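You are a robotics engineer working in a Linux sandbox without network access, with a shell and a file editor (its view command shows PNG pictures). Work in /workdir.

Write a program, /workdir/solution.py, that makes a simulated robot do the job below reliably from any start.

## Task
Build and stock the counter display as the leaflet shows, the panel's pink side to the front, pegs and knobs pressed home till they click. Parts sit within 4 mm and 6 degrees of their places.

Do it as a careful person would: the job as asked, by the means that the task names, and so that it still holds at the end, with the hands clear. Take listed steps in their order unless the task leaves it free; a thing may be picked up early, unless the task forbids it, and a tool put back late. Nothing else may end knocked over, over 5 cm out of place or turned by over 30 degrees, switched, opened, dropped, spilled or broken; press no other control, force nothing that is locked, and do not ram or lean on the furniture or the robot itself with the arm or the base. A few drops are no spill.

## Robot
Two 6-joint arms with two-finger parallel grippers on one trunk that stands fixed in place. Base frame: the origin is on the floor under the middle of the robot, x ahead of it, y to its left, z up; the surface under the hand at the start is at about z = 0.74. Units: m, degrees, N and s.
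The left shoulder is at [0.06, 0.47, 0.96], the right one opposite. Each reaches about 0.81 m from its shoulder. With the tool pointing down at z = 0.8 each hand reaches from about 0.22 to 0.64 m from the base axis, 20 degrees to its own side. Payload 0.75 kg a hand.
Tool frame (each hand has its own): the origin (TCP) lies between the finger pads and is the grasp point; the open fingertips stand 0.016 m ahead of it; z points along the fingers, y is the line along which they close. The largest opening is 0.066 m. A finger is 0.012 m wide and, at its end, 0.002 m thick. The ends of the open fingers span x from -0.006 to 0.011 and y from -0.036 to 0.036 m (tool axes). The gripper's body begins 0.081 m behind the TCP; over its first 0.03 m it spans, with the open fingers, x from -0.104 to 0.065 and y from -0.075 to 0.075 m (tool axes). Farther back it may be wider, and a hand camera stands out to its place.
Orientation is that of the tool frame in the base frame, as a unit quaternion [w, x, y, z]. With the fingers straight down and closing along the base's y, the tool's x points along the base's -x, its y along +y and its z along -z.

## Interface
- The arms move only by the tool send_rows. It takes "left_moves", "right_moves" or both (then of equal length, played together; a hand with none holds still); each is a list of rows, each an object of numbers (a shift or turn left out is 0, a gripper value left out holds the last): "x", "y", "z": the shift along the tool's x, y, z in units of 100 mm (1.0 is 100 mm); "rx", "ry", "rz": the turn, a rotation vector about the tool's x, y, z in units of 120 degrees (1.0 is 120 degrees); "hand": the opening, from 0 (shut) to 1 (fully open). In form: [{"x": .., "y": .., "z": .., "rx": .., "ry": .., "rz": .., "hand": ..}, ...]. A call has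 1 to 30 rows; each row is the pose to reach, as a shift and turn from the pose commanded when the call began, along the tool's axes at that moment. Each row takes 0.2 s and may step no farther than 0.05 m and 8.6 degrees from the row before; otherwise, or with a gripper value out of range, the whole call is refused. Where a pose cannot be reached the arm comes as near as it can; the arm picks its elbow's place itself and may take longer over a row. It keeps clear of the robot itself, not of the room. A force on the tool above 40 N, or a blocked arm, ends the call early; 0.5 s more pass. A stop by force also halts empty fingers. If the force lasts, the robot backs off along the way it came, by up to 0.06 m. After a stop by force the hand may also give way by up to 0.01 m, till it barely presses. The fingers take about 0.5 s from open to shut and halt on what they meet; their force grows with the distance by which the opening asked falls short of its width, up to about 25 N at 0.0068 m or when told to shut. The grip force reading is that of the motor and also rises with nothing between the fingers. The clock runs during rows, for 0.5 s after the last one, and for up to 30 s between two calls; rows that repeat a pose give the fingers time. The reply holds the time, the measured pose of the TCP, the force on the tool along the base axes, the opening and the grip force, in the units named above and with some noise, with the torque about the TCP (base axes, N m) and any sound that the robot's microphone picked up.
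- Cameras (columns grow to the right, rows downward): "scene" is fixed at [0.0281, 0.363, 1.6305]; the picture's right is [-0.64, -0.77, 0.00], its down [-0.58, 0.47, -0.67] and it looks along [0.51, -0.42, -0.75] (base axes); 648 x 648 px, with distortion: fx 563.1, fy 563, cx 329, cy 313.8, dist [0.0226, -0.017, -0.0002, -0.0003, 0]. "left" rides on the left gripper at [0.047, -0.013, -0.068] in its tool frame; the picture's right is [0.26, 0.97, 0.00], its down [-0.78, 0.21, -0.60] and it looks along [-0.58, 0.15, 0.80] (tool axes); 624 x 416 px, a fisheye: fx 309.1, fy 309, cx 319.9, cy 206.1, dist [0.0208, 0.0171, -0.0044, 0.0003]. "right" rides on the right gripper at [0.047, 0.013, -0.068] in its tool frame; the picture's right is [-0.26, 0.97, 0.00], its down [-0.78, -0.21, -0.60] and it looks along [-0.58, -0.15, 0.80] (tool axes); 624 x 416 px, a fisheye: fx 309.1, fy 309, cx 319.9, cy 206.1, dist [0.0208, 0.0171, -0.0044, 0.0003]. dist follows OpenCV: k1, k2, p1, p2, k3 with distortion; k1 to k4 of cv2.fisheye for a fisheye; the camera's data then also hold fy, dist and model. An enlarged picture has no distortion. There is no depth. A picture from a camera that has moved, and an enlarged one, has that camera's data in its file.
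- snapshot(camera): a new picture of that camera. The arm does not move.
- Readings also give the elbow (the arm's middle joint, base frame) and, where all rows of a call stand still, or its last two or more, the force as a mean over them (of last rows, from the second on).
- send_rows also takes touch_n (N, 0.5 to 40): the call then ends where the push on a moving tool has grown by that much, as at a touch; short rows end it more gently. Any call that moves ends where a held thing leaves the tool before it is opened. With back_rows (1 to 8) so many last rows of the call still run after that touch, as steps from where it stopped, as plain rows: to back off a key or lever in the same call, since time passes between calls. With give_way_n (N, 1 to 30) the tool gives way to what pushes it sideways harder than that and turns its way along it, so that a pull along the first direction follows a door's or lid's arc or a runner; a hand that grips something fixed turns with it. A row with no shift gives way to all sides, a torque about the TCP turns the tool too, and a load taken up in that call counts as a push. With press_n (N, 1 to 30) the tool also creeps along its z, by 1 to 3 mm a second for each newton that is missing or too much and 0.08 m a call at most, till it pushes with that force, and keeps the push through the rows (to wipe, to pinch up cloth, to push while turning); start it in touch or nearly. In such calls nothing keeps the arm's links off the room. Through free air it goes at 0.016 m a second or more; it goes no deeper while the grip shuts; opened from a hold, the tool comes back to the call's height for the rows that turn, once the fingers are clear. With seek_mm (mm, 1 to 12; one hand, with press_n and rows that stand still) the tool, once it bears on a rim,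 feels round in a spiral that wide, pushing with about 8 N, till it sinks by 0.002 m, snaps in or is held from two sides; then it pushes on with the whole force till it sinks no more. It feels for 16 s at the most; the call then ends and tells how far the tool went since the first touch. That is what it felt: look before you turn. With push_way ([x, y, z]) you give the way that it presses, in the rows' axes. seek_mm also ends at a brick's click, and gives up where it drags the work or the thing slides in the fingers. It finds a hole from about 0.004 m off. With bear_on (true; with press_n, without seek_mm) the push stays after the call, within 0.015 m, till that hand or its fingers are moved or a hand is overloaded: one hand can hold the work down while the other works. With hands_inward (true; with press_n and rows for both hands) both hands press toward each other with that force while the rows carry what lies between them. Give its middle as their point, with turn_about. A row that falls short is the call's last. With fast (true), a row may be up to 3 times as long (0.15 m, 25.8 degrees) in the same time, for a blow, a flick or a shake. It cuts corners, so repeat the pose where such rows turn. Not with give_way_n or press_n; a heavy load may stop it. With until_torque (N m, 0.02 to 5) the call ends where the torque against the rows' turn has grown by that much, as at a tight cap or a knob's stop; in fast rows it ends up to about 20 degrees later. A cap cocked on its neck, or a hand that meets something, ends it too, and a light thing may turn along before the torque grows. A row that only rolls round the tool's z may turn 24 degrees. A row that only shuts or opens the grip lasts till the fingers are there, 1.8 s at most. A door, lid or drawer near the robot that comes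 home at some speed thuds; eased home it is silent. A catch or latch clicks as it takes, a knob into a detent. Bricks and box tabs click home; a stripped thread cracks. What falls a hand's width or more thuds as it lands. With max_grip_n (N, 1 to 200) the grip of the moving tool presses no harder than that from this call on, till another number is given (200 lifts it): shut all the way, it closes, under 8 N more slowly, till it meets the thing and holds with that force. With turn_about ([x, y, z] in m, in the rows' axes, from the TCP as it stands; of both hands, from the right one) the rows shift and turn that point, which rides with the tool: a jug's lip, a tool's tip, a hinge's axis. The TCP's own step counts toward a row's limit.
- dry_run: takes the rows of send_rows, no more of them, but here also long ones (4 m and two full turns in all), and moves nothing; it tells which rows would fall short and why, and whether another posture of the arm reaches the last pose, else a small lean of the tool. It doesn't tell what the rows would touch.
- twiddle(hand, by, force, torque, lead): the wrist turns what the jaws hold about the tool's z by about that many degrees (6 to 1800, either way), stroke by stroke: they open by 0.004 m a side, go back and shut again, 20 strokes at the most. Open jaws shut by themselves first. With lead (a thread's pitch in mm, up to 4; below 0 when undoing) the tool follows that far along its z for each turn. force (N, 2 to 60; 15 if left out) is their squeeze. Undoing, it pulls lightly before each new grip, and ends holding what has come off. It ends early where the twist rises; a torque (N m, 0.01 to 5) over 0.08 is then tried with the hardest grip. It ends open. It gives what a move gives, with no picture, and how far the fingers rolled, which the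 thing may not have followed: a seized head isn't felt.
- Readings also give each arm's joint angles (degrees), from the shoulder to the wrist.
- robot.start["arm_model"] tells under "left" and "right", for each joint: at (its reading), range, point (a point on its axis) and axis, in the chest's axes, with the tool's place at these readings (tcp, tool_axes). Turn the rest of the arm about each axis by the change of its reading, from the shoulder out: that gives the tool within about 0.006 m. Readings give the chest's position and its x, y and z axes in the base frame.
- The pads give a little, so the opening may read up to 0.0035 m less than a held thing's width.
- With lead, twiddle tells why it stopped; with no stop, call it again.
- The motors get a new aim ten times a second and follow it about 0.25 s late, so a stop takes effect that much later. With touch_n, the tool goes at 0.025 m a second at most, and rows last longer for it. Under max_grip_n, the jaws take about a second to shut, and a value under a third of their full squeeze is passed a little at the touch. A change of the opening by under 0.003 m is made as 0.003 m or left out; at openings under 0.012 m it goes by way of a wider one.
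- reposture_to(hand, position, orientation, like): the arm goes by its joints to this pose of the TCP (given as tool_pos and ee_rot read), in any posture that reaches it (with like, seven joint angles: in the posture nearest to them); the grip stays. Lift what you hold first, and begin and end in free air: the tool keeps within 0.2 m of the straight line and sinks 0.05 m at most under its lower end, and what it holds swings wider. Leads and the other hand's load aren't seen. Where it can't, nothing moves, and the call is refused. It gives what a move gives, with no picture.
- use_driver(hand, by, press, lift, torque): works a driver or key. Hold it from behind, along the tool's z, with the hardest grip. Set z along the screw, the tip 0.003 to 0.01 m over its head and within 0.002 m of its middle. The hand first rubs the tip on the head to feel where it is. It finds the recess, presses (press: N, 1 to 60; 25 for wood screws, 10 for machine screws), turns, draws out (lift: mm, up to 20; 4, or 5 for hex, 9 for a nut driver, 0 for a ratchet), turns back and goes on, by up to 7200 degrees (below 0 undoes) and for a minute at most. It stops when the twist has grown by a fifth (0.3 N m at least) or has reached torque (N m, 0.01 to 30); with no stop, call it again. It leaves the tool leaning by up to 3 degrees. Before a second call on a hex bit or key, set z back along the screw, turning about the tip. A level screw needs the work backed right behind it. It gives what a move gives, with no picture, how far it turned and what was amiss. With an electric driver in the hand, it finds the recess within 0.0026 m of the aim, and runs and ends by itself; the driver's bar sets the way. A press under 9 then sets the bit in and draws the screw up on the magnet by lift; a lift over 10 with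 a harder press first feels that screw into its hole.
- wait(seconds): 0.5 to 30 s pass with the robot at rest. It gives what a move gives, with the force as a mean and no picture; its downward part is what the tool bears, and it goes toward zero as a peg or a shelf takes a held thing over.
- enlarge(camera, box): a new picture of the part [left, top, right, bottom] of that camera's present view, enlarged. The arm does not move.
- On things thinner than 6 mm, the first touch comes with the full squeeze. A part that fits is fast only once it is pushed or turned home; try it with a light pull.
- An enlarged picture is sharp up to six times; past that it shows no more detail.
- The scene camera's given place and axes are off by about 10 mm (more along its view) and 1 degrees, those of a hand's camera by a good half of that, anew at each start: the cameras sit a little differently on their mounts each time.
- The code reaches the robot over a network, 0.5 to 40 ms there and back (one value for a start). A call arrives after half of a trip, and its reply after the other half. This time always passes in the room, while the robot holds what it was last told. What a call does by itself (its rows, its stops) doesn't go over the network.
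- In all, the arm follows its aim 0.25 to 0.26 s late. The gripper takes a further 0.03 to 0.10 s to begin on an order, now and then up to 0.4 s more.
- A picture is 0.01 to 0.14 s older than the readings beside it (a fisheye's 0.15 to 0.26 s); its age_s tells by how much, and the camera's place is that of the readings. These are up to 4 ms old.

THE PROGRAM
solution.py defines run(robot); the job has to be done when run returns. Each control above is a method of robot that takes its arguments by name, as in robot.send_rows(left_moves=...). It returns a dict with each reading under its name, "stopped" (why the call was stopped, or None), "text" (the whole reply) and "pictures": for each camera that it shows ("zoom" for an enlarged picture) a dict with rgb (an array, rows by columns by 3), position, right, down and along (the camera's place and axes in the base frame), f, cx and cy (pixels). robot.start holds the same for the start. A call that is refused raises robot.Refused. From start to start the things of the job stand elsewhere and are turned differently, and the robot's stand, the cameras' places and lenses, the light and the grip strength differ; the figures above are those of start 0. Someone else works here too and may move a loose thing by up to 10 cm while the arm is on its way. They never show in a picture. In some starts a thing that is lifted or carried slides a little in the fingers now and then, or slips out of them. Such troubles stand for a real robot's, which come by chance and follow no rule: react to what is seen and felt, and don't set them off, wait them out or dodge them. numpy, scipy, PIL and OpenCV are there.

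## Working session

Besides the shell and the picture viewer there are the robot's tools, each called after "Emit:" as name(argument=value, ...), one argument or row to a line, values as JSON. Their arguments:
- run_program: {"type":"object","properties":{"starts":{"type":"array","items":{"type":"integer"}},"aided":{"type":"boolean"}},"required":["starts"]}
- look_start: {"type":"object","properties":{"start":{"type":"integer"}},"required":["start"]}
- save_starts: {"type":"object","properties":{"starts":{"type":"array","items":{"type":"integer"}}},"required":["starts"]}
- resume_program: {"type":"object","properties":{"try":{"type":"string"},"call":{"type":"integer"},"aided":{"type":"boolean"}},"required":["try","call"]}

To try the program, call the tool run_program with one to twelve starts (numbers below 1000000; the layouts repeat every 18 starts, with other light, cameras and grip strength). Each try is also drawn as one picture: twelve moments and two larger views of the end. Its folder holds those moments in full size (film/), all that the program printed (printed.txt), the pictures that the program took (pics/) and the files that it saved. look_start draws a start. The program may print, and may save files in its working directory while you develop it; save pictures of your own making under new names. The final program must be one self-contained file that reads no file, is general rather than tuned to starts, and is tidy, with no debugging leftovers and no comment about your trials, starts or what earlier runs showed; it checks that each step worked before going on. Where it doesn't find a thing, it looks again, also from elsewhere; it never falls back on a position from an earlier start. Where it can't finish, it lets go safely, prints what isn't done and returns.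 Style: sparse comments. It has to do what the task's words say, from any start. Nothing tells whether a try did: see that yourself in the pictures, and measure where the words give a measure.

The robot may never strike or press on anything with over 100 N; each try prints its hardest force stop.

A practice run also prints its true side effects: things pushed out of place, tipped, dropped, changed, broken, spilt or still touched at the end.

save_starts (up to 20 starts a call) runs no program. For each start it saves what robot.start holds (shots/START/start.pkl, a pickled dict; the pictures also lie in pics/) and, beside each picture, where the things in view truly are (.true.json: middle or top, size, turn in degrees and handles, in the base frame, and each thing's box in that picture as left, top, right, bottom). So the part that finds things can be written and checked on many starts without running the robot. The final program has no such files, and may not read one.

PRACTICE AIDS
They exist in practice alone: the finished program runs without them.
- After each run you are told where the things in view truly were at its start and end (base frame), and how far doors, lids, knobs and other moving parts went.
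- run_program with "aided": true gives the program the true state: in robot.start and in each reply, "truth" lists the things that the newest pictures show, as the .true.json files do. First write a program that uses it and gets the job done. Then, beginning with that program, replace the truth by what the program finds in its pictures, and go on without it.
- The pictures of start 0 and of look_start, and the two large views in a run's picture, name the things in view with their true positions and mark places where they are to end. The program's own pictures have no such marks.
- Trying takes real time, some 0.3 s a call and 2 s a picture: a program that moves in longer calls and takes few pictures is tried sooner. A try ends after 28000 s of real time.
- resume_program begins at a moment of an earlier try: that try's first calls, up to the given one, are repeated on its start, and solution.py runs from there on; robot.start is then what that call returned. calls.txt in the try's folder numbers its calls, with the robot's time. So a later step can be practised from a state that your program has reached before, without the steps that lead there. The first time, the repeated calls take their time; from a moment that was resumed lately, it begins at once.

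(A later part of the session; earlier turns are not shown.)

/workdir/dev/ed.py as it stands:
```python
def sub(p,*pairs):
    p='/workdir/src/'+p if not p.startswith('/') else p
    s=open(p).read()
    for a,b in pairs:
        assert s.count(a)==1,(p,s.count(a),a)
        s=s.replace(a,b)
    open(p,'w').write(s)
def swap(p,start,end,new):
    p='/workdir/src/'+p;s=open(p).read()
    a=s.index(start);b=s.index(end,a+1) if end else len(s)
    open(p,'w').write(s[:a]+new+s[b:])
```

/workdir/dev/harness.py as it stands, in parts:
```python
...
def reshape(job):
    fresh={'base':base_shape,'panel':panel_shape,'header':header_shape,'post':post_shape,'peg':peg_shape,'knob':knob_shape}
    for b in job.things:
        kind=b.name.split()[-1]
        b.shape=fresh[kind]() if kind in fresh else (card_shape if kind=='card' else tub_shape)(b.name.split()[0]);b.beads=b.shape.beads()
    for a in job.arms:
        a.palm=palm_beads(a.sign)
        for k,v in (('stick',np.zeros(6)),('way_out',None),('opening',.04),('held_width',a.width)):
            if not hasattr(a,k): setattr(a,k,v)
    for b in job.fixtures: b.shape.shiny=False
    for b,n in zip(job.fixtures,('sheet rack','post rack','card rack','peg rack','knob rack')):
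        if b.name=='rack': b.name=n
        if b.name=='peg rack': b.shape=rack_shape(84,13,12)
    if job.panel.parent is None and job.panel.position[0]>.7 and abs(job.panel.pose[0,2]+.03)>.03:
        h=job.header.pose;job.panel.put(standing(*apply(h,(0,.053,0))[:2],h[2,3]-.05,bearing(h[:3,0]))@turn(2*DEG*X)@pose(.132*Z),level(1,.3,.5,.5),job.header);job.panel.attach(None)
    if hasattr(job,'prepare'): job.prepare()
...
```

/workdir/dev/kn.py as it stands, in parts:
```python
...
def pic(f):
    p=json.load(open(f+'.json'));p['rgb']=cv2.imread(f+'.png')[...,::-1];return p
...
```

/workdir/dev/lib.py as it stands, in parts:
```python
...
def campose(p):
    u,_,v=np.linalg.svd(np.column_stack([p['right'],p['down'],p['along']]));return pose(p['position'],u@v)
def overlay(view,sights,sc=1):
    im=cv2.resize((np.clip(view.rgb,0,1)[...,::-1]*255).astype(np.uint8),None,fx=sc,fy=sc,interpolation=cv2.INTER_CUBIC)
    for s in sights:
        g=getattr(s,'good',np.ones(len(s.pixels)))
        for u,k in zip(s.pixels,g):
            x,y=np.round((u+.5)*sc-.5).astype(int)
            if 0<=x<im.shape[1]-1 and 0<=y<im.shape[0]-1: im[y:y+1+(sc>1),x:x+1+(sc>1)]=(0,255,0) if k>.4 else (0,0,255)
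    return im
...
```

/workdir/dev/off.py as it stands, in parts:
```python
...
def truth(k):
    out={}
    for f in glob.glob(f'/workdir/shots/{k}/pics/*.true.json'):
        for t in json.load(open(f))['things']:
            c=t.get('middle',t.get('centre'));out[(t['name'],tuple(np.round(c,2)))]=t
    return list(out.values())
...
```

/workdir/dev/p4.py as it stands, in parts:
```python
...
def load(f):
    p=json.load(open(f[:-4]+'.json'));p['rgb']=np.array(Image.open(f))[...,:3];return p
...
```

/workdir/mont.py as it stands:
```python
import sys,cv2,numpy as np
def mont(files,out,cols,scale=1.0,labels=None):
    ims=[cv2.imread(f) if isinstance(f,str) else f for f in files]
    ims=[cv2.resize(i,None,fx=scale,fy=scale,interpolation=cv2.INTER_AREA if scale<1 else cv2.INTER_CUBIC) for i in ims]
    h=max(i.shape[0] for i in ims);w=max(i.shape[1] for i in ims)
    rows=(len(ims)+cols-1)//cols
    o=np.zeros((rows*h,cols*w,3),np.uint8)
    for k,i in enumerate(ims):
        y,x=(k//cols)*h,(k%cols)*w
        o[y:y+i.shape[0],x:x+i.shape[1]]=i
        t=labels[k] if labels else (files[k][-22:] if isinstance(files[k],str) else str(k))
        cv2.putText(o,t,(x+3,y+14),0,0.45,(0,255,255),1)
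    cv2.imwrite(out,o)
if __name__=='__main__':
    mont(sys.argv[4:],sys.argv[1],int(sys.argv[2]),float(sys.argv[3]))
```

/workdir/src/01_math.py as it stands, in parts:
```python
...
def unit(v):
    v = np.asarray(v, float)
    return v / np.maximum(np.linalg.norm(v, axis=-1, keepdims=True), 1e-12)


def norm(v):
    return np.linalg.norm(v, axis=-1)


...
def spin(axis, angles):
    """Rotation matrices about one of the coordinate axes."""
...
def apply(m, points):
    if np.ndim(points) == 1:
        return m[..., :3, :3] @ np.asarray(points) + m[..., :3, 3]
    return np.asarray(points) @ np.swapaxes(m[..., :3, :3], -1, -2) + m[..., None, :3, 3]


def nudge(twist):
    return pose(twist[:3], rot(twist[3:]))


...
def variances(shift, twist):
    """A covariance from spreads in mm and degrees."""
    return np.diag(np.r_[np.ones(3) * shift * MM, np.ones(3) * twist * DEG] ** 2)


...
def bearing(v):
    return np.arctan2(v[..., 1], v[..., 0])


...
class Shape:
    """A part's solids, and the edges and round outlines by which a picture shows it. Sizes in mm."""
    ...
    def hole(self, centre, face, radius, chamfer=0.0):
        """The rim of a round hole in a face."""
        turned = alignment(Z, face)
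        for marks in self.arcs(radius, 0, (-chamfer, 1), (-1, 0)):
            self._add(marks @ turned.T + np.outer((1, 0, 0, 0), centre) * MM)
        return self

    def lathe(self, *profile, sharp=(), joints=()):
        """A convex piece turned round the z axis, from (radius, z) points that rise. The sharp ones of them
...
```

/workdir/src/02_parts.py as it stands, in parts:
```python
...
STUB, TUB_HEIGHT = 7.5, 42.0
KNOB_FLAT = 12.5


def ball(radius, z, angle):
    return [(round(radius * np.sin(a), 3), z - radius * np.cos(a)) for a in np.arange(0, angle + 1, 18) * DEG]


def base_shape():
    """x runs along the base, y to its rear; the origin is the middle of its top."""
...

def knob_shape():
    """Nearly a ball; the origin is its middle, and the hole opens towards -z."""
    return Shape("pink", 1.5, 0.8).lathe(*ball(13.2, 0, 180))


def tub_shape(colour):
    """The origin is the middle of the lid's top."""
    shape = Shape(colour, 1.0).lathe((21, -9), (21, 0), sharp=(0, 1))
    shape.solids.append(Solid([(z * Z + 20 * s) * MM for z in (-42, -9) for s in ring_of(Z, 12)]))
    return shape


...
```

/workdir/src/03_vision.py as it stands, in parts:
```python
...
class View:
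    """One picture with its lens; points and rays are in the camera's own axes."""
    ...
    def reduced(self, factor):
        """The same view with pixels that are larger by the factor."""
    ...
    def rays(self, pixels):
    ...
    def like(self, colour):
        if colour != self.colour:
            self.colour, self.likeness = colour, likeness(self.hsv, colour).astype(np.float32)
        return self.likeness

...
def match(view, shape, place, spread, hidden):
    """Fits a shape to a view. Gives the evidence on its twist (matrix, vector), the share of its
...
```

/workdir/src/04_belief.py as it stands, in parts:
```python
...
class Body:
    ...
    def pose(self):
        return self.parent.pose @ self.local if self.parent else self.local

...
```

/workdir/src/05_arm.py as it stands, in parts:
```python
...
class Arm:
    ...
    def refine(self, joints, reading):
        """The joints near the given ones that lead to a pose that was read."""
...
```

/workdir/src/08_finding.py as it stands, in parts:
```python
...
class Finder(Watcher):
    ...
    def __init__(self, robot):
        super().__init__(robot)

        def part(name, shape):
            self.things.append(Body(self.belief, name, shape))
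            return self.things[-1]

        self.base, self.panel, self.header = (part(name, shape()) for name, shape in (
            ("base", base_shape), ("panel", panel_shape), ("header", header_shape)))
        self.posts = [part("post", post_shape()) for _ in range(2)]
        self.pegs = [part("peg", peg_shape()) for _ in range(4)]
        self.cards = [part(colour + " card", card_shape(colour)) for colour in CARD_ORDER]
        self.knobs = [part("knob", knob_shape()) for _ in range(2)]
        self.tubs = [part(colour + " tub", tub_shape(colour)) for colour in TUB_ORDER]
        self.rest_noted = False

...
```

View /workdir/runs/064_start7/film.png

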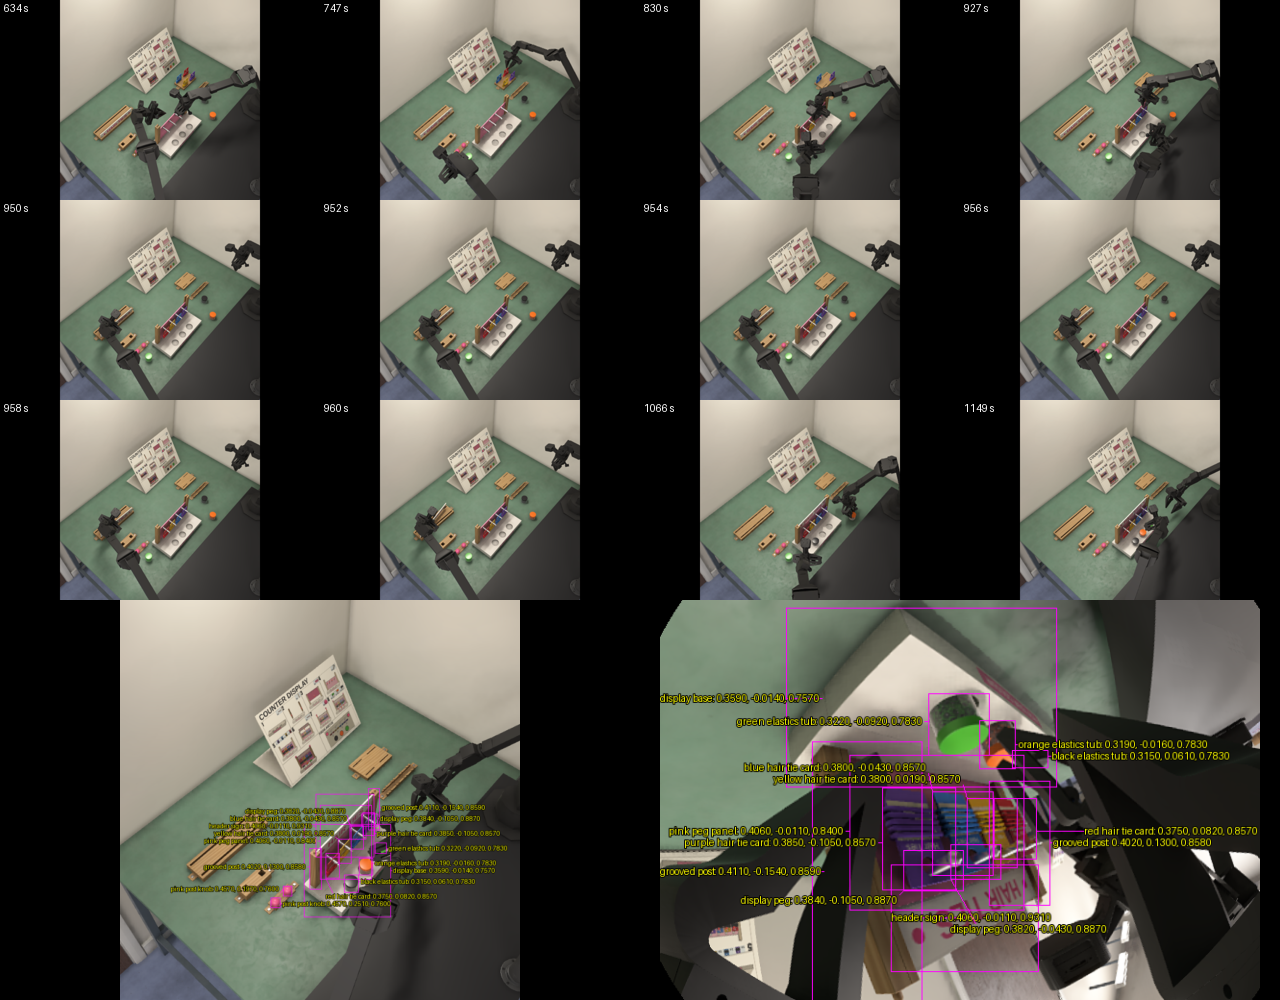

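```bash
cd /workdir; cat > /tmp/k.py <<'E'
from d9 import *
for k in range(18):
    print(k,[(t['centre'],t['yaw'],t['tilt'],t['foot_top_z']) for t in truth(k) if 'knob' in t['name']])
E
./py /tmp/k.py; cat dev/d8.py dev/p2.py dev/kn.py; ls data
```

```text
0 [([0.505, 0.294, 0.752], -87.0, 158, [0.734, 0.771]), ([0.532, 0.142, 0.754], 82.0, 96, [0.736, 0.771])]
1 [([0.474, 0.348, 0.754], -40.0, 96, [0.734, 0.774]), ([0.522, 0.101, 0.752], 23.0, 0, [0.74, 0.765])]
2 [([0.461, 0.35, 0.752], -140.0, 0, [0.74, 0.765]), ([0.457, 0.2, 0.76], -107.0, 0, [0.748, 0.773])]
3 [([0.46, 0.248, 0.76], -90.0, 0, [0.748, 0.773]), ([0.361, 0.002, 0.752], 44.0, 0, [0.74, 0.765])]
4 [([0.479, 0.28, 0.756], -3.0, 21, [0.739, 0.773]), ([0.45, 0.068, 0.752], -13.0, 0, [0.74, 0.765])]
5 [([0.444, 0.238, 0.76], 45.0, 0, [0.748, 0.773]), ([0.416, 0.014, 0.752], 173.0, 0, [0.74, 0.765])]
6 [([0.46, 0.248, 0.76], -90.0, 0, [0.748, 0.773]), ([0.427, 0.019, 0.752], 119.0, 0, [0.74, 0.765])]
7 [([0.457, 0.251, 0.76], -91.0, 0, [0.748, 0.773]), ([0.457, 0.197, 0.76], -93.0, 0, [0.748, 0.773])]
8 [([0.45, 0.242, 0.76], -169.0, 0, [0.748, 0.773]), ([0.455, 0.185, 0.76], -163.0, 0, [0.748, 0.773])]
9 [([0.402, 0.293, 0.752], 83.0, 0, [0.74, 0.765]), ([0.458, 0.104, 0.752], -138.0, 158, [0.735, 0.77])]
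10 [([0.46, 0.248, 0.76], -90.0, 0, [0.748, 0.773]), ([0.327, 0.016, 0.752], -31.0, 0, [0.74, 0.765])]
11 [([0.504, 0.343, 0.754], 42.0, 96, [0.737, 0.77]), ([0.464, 0.235, 0.76], 71.0, 0, [0.748, 0.773])]
12 [([0.348, 0.211, 0.752], 81.0, 0, [0.74, 0.765]), ([0.459, 0.196, 0.76], -94.0, 0, [0.748, 0.773])]
13 [([0.378, 0.301, 0.752], -71.0, 0, [0.74, 0.765]), ([0.443, 0.202, 0.76], 103.0, 0, [0.748, 0.773])]
14 [([0.466, 0.296, 0.755], -70.0, 18, [0.738, 0.773]), ([0.589, 0.119, 0.752], 162.0, 0, [0.74, 0.765])]
15 [([0.45, 0.326, 0.752], 81.0, 0, [0.74, 0.765]), ([0.443, 0.246, 0.76], -62.0, 0, [0.748, 0.773])]
16 [([0.446, 0.381, 0.752], -178.0, 0, [0.74, 0.765]), ([0.456, 0.18, 0.752], -132.0, 0, [0.74, 0.765])]
17 [([0.46, 0.248, 0.76], -90.0, 0, [0.748, 0.773]), ([0.444, 0.078, 0.752], 52.0, 0, [0.74, 0.765])]
from d7 import *
def world(k,cls):
    w=pickle.load(open(f'/workdir/data/w_{k}.pkl','rb'));w.__class__=cls;w.rest_noted=True;return w
if __name__=='__main__':
  ims=[]
  for k in (0,1,4,6,9,11,14,16):
    w=world(k,Dragger);t0=time.time();im,P=plan_view(w,450)
    st=w.base_way(float(sys.argv[1]))
    if not st: print(k,'none');ims.append(im);continue
    print(k,round(time.time()-t0,1),[(a.side,np.round(apply(g,TIP)[:2]*1e3).tolist(),round(np.arccos(-g[2,2])/DEG),len(way)-1,round((way[-1,2]-way[0,2])/DEG)) for a,g,wd,way in st])
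    for i,(a,g,wd,way) in enumerate(st):
        col=[(255,0,0),(0,160,0),(0,0,255),(200,200,0)][i%4]
        for s in way[1::2]: cv2.polylines(im,[P(apply(base_pose(s),np.array([[-165,-75,0],[165,-75,0],[165,75,0],[-165,75,0]])*MM))],True,col,1)
        cv2.polylines(im,[P((base_pose(way)@g)[:,:3,3])],False,col,3)
    ims.append(im)
  mont(ims,'/workdir/v/a.png',3,1)
  import resource;print(resource.getrusage(resource.RUSAGE_SELF).ru_maxrss/1e3)
from harness import *
o=pickle.load(open('../data/views53.pkl','rb'))
def fit(views,build,p0,sd,sp=variances(3,2),reach=(10,8,6,6,4,4,3,3,2),name='a'):
    groups=[]
    for x in views:
        v=View(x[0],x[1]);pl=x[2][0];r=match(v,build(p0,0)[0][0],pl,sp,nothing);pl=pl@nudge(r[4])
        groups.append(dict(place=pl,spread=sp/4,shots=[(v,np.eye(4),0,nothing)]))
    p=refine(build,p0,sd,groups,12,reach,False)
    print([round(float(np.mean(np.concatenate([s.good for s in g['sights'][0]]))),2) for g in groups])
    return [overlay(g['shots'][0][0],g['sights'][0]) for g in groups]
def peg(p,_):
    s=Shape('steel',.5).lathe((p['R'],-p['c']),(p['R'],0),sharp=(0,1)).lathe((p['r'],-p['n']),(p['r'],-p['c']))
    s.lathe((p['s'],0),(p['s'],p['s1']),(p['s2'],p['L']),sharp=(2,)).lathe((p['t'],-p['T']),(p['h'],-p['H']),(p['r'],-p['n']),sharp=(0,))
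    return [(s,np.eye(4))]
if __name__=='__main__':
  ims=fit(o['peg'],peg,dict(R=9.5,c=3,r=4.9,n=42.5,s=3.4,s1=6,s2=2.4,L=8,t=2.5,T=52.5,h=6.3,H=46.5),{'*':1.,'R':.02})
  def card(p,_):
    s=Shape('yellow',1.).box((-24,24),(-p['t'],p['t']),(-20,p['top'])).hole((0,-p['t'],0),-Y,p['r']).hole((0,p['t'],0),Y,p['r']);return [(s,np.eye(4))]
  ims+=fit(o['card'],card,dict(t=1,top=14.5,r=7.5),{'*':1.})
  mont(ims,'../v/a.png',4,.78)
from lib import *
def pic(f):
    p=json.load(open(f+'.json'));p['rgb']=cv2.imread(f+'.png')[...,::-1];return p
if __name__=='__main__':
  sh=knob_shape();ims=[]
  for f in ['020_start0/pics/074_zoom','020_start0/pics/121_zoom','020_start9/pics/090_zoom','020_start9/pics/106_zoom','020_start3/pics/084_zoom','020_start3/pics/086_zoom']:
    p=pic('/workdir/runs/'+f);v=View(p);cam=campose(p)
    m=v.like('pink')>.5;yy,xx=np.nonzero(m);ray=v.rays([xx.mean(),yy.mean()]);c=apply(cam,ray*v.focal[0]*.0133/np.sqrt(m.sum()/np.pi)/ray[2]**1.5)
    d=norm(c-cam[:3,3])-.013;v=v.reduced(sh.roughness*v.focal[0]/d)
    r=match(v,sh,inv(cam)@pose(c+[.003,.002,0]),variances(3,0.01),nothing);print(r[2:4],r[4][:3])
    ims.append(overlay(v,[r[5]],4))
  mont(ims,'/workdir/v/a.png',3,1)
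cal_10208.pkl
cal_10438.pkl
cam3.npy
ctl0.pkl
ctl_10113.pkl
ctl_10281.pkl
grip.pkl
grip0.pkl
hys.pkl
hys2.pkl
loc2.pkl
loc_10208.pkl
loc_10438.pkl
o.txt
pegcases.pkl
pnp.pkl
post.pkl
ramp.pkl
ramp2.pkl
ramp3.pkl
sv_0.pkl
sv_1.pkl
sv_11.pkl
sv_14.pkl
sv_16.pkl
sv_4.pkl
sv_6.pkl
sv_9.pkl
views53.pkl
w_0.pkl
w_1.pkl
w_11.pkl
w_14.pkl
w_16.pkl
w_4.pkl
w_6.pkl
w_9.pkl
```

```bash
cd /workdir; python3 mont.py v/a.png 4 0.5 runs/020_start0/pics/074_zoom.png runs/020_start0/pics/121_zoom.png runs/020_start9/pics/090_zoom.png runs/020_start9/pics/106_zoom.png; python3 -c "
import cv2;print(cv2.imread('/workdir/v/a.png').shape)"
```

```text
(312, 1248, 3)
```

View /workdir/v/a.png

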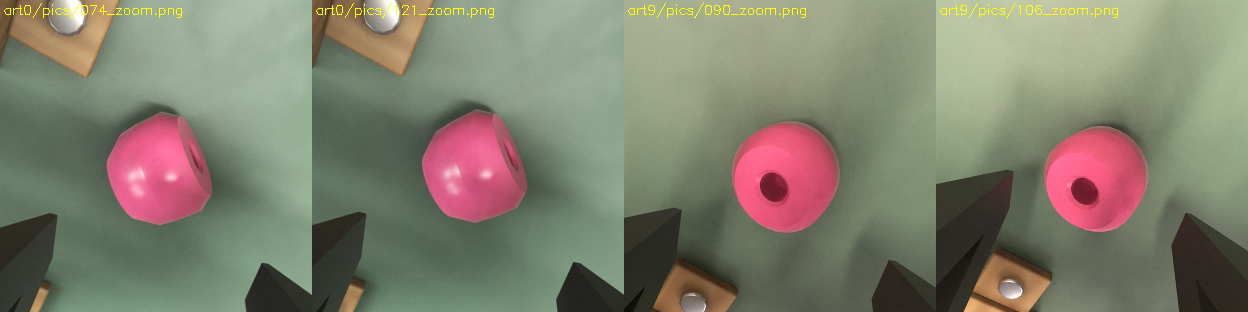

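```bash
cd /workdir; cat > /tmp/e.py <<'E'
from ed import *
sub('02_parts.py',("KNOB_FLAT = 12.5","KNOB_FLAT, DOWEL = 11.5, 10.0"),
('''def ball(radius, z, angle):
    return [(round(radius * np.sin(a), 3), z - radius * np.cos(a)) for a in np.arange(0, angle + 1, 18) * DEG]


''',''),
('''def knob_shape():
    """Nearly a ball; the origin is its middle, and the hole opens towards -z."""
    return Shape("pink", 1.5, 0.8).lathe(*ball(13.2, 0, 180))
''','''def knob_shape():
    """The origin is its middle, and the hole opens towards -z."""
    profile = np.array([(11, 0), (14, 4), (13, 16), (8, 22), (0, 25)]) - (0, KNOB_FLAT)
    return Shape("pink", 0.7, 0.17).lathe(*profile).hole((0, 0, -KNOB_FLAT), -Z, 4.4)


def ball_shape():
    """Stands in for a knob while it isn't known which way up that lies."""
    angles = np.linspace(0, np.pi, 11)
    return Shape("pink", 1.5, 0.8).lathe(*(13.2 * np.column_stack([np.sin(angles), -np.cos(angles)])).round(3))
'''))
sub('08_finding.py',('part("knob", knob_shape())','part("knob", ball_shape())'))
sub('/workdir/dev/harness.py',("'knob':knob_shape}","'knob':knob_shape if job.knobs[0].parent else ball_shape}"))
E
./py /tmp/e.py; cat > dev/k2.py <<'E'
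from harness import *
from kn import pic
o=pickle.load(open('../data/views53.pkl','rb'))
sh,bl=knob_shape(),ball_shape();ims=[]
cases=[]
for f in ['020_start0/pics/074_zoom','020_start9/pics/090_zoom','020_start9/pics/106_zoom','020_start3/pics/084_zoom']:
    p=pic('/workdir/runs/'+f);cases.append((View(p),campose(p)))
cases+=[(View(x[0],x[1]),x[3]) for x in o['knob']]
axes=[(t,a) for t,n in((0,1),(25,5),(53,9),(95,14),(138,9),(159,5)) for a in np.arange(n)*360/n]
for v,cam in cases:
    m=v.like('pink')>.5;n,lab,st,ce=cv2.connectedComponentsWithStats(m.astype(np.uint8));k=1+np.argmin(norm(ce[1:]-v.width/2)+1e4*(st[1:,4]<2000));ray=v.rays(ce[k]);c=apply(cam,ray*v.focal[0]*.0133/np.sqrt(st[k,4]/np.pi)/ray[2]**1.5)
    d=norm(c-cam[:3,3])-.013;v=v.reduced(sh.roughness*v.focal[0]/d);res=[];t0=time.time()
    for t,a in axes:
        pl=pose(c,spin(2,a*DEG)@spin(1,t*DEG))
        r=match(v,sh,inv(cam)@pl,variances(2,np.array([9,9,0])),nothing)
        if r: z=(pl@nudge(r[4]))[:3,2];res.append((r[2]*r[3],r[2],t,round(a),round(np.arccos(z[2])/DEG),round(bearing(z)/DEG),r[5]))
    res.sort(key=lambda x:-x[0]);print('rise',round(np.arcsin(unit(cam[:3,3]-c)[2])/DEG),round(d,3),round(time.time()-t0,1),[(round(x[0]),round(float(x[1]),2),x[4],x[5]) for x in res[:7]],'up',[round(float(x[1]),2) for x in res if x[2]==0])
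    ims.append(overlay(v,[res[0][-1]],1))
mont([cv2.resize(i,(300,300)) for i in ims],'../v/a.png',4,1)
E
./py dev/k2.py 2>&1 | tail -20 || ./py k2.py
```

```text
python3.13: can't open file '/workdir/dev/dev/k2.py': [Errno 2] No such file or directory
```

```bash
cd /workdir; ./py k2.py 2>&1 | tail -20
```

```text
rise 69 0.111 5.1 [(99, 0.75, 92, 142), (98, 0.74, 92, 142), (54, 0.6, 53, 127), (45, 0.57, 19, 65), (40, 0.52, 53, -30), (39, 0.51, 36, -107), (38, 0.51, 77, 41)] up [0.36]
rise 69 0.113 5.1 [(83, 0.74, 45, -79), (60, 0.64, 18, 60), (60, 0.57, 160, -144), (59, 0.57, 156, -160), (55, 0.67, 23, -67), (52, 0.59, 26, 154), (49, 0.56, 47, 79)] up [0.59]
rise 64 0.093 5.3 [(86, 0.69, 154, -137), (79, 0.66, 161, -149), (62, 0.67, 11, -15), (61, 0.63, 25, 153), (60, 0.65, 58, -77), (60, 0.57, 155, -154), (52, 0.6, 86, -84)] up [0.67]
rise 72 0.102 5.4 [(112, 0.97, 20, -81), (111, 0.97, 20, -72), (74, 0.71, 52, -69), (71, 0.7, 34, -1), (55, 0.62, 18, 85), (53, 0.6, 18, 137), (53, 0.53, 154, -74)] up [0.97]
rise 82 0.133 5.2 [(101, 0.92, 4, 52), (78, 0.69, 164, 170), (67, 0.62, 164, -80), (64, 0.58, 134, -43), (49, 0.57, 53, -164), (49, 0.58, 23, -152), (47, 0.52, 172, 71)] up [0.92]
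rise 47 0.111 4.9 [(84, 0.74, 14, -5), (77, 0.73, 4, 33), (73, 0.69, 13, -21), (50, 0.51, 100, 5), (47, 0.5, 102, -22), (42, 0.53, 88, 174), (41, 0.52, 39, -83)] up [0.73]
rise 30 0.118 5.2 [(83, 0.74, 3, -48), (68, 0.68, 94, 122), (59, 0.64, 29, 123), (57, 0.61, 15, -59), (46, 0.6, 53, 119), (45, 0.56, 93, 117), (45, 0.55, 9, 7)] up [0.74]
rise 56 0.126 4.5 [(66, 0.69, 12, -134), (56, 0.59, 17, 53), (49, 0.56, 13, 35), (42, 0.56, 54, -126), (35, 0.48, 89, -134), (35, 0.54, 32, -140), (29, 0.44, 43, 155)] up [0.69]
```

View /workdir/v/a.png

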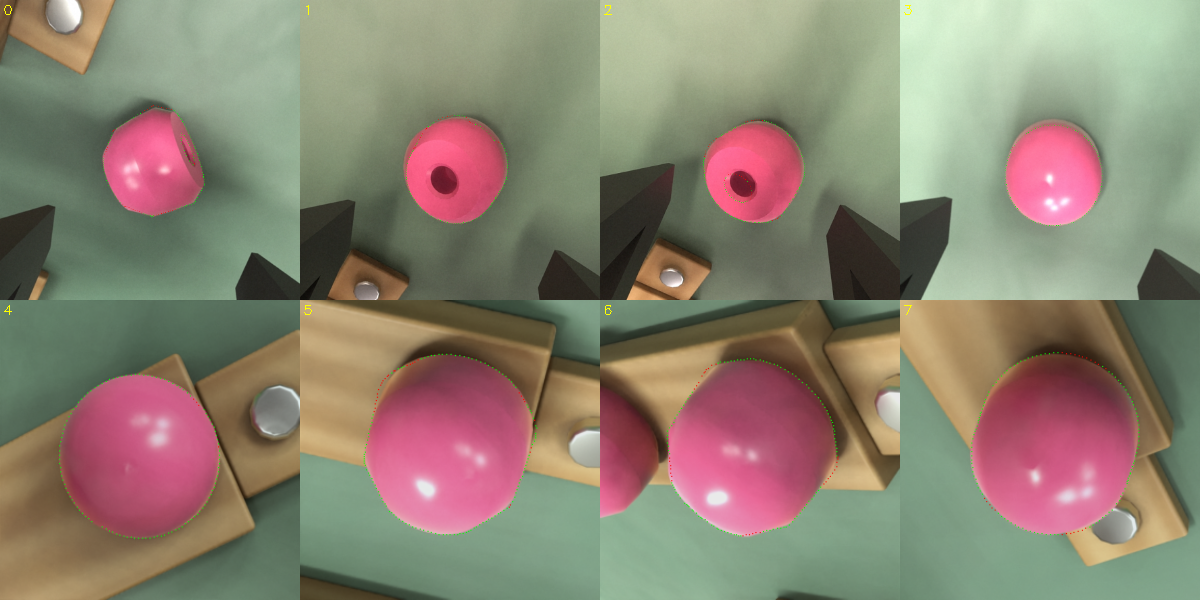

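```bash
cd /workdir; cat > dev/k3.py <<'E'
from harness import *
from kn import pic
o=pickle.load(open('../data/views53.pkl','rb'))
cases=[]
for f,t,a in [('020_start0/pics/074_zoom',92,142),('020_start0/pics/121_zoom',92,142),('020_start9/pics/106_zoom',157,-140),('020_start9/pics/090_zoom',157,-140)]:
    p=pic('/workdir/runs/'+f);cases.append((View(p),campose(p),t,a))
cases+=[(View(x[0],x[1]),x[3],0,0) for x in o['knob']]
def kn(p,_):
    pr=np.array([(p['r0'],0),(p['r1'],p['z1']),(p['r2'],p['z2']),(p['r3'],p['z3']),(0,25)])-(0,11.5)
    return [(Shape('pink',.5).lathe(*pr).hole((0,0,-11.5),-Z,p['h']),np.eye(4))]
p0=dict(r0=11,r1=14,z1=6,r2=13,z2=16,r3=8,z3=22,h=4.2);groups=[]
for v,cam,t,a in cases:
    m=v.like('pink')>.5;n,lab,st,ce=cv2.connectedComponentsWithStats(m.astype(np.uint8));k=1+np.argmin(norm(ce[1:]-v.width/2)+1e4*(st[1:,4]<2000));ray=v.rays(ce[k]);c=apply(cam,ray*v.focal[0]*.0133/np.sqrt(st[k,4]/np.pi)/ray[2]**1.5)
    d=norm(c-cam[:3,3])-.013;v=v.reduced(.1e-3*v.focal[0]/d);pl=inv(cam)@pose(c,spin(2,a*DEG)@spin(1,t*DEG));sp=variances(2,np.array([3,3,0.01]))
    r=match(v,kn(p0,0)[0][0],pl,sp,nothing);groups.append(dict(place=pl@nudge(r[4]),spread=variances(3,np.array([3,3,0.01])),shots=[(v,np.eye(4),0,nothing)]))
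p=refine(kn,p0,{'*':1.5,'r1':.02},groups,14,(10,8,6,6,4,4,3,3,2),False)
print([round(float(np.mean(np.concatenate([s.good for s in g['sights'][0]]))),2) for g in groups])
ims=[]
for g in groups:
    im=overlay(g['shots'][0][0],g['sights'][0],2);px=g['sights'][0][0].pixels*2;lo=np.maximum(px.min(0)-25,0).astype(int);hi=(px.max(0)+25).astype(int);ims.append(cv2.resize(im[lo[1]:hi[1],lo[0]:hi[0]],(300,300),interpolation=cv2.INTER_AREA))
mont(ims,'../v/a.png',4,1)
E
./py k3.py
```

```text
r0=11.12(0.03) r1=13.99(0.02) z1=4.07(0.04) r2=13.46(0.02) z2=15.55(0.05) r3=8.00(1.50) z3=21.58(0.05) h=3.83(0.01)
[0.82, 0.83, 0.76, 0.75, 0.67, 0.78, 0.78, 0.72]
```

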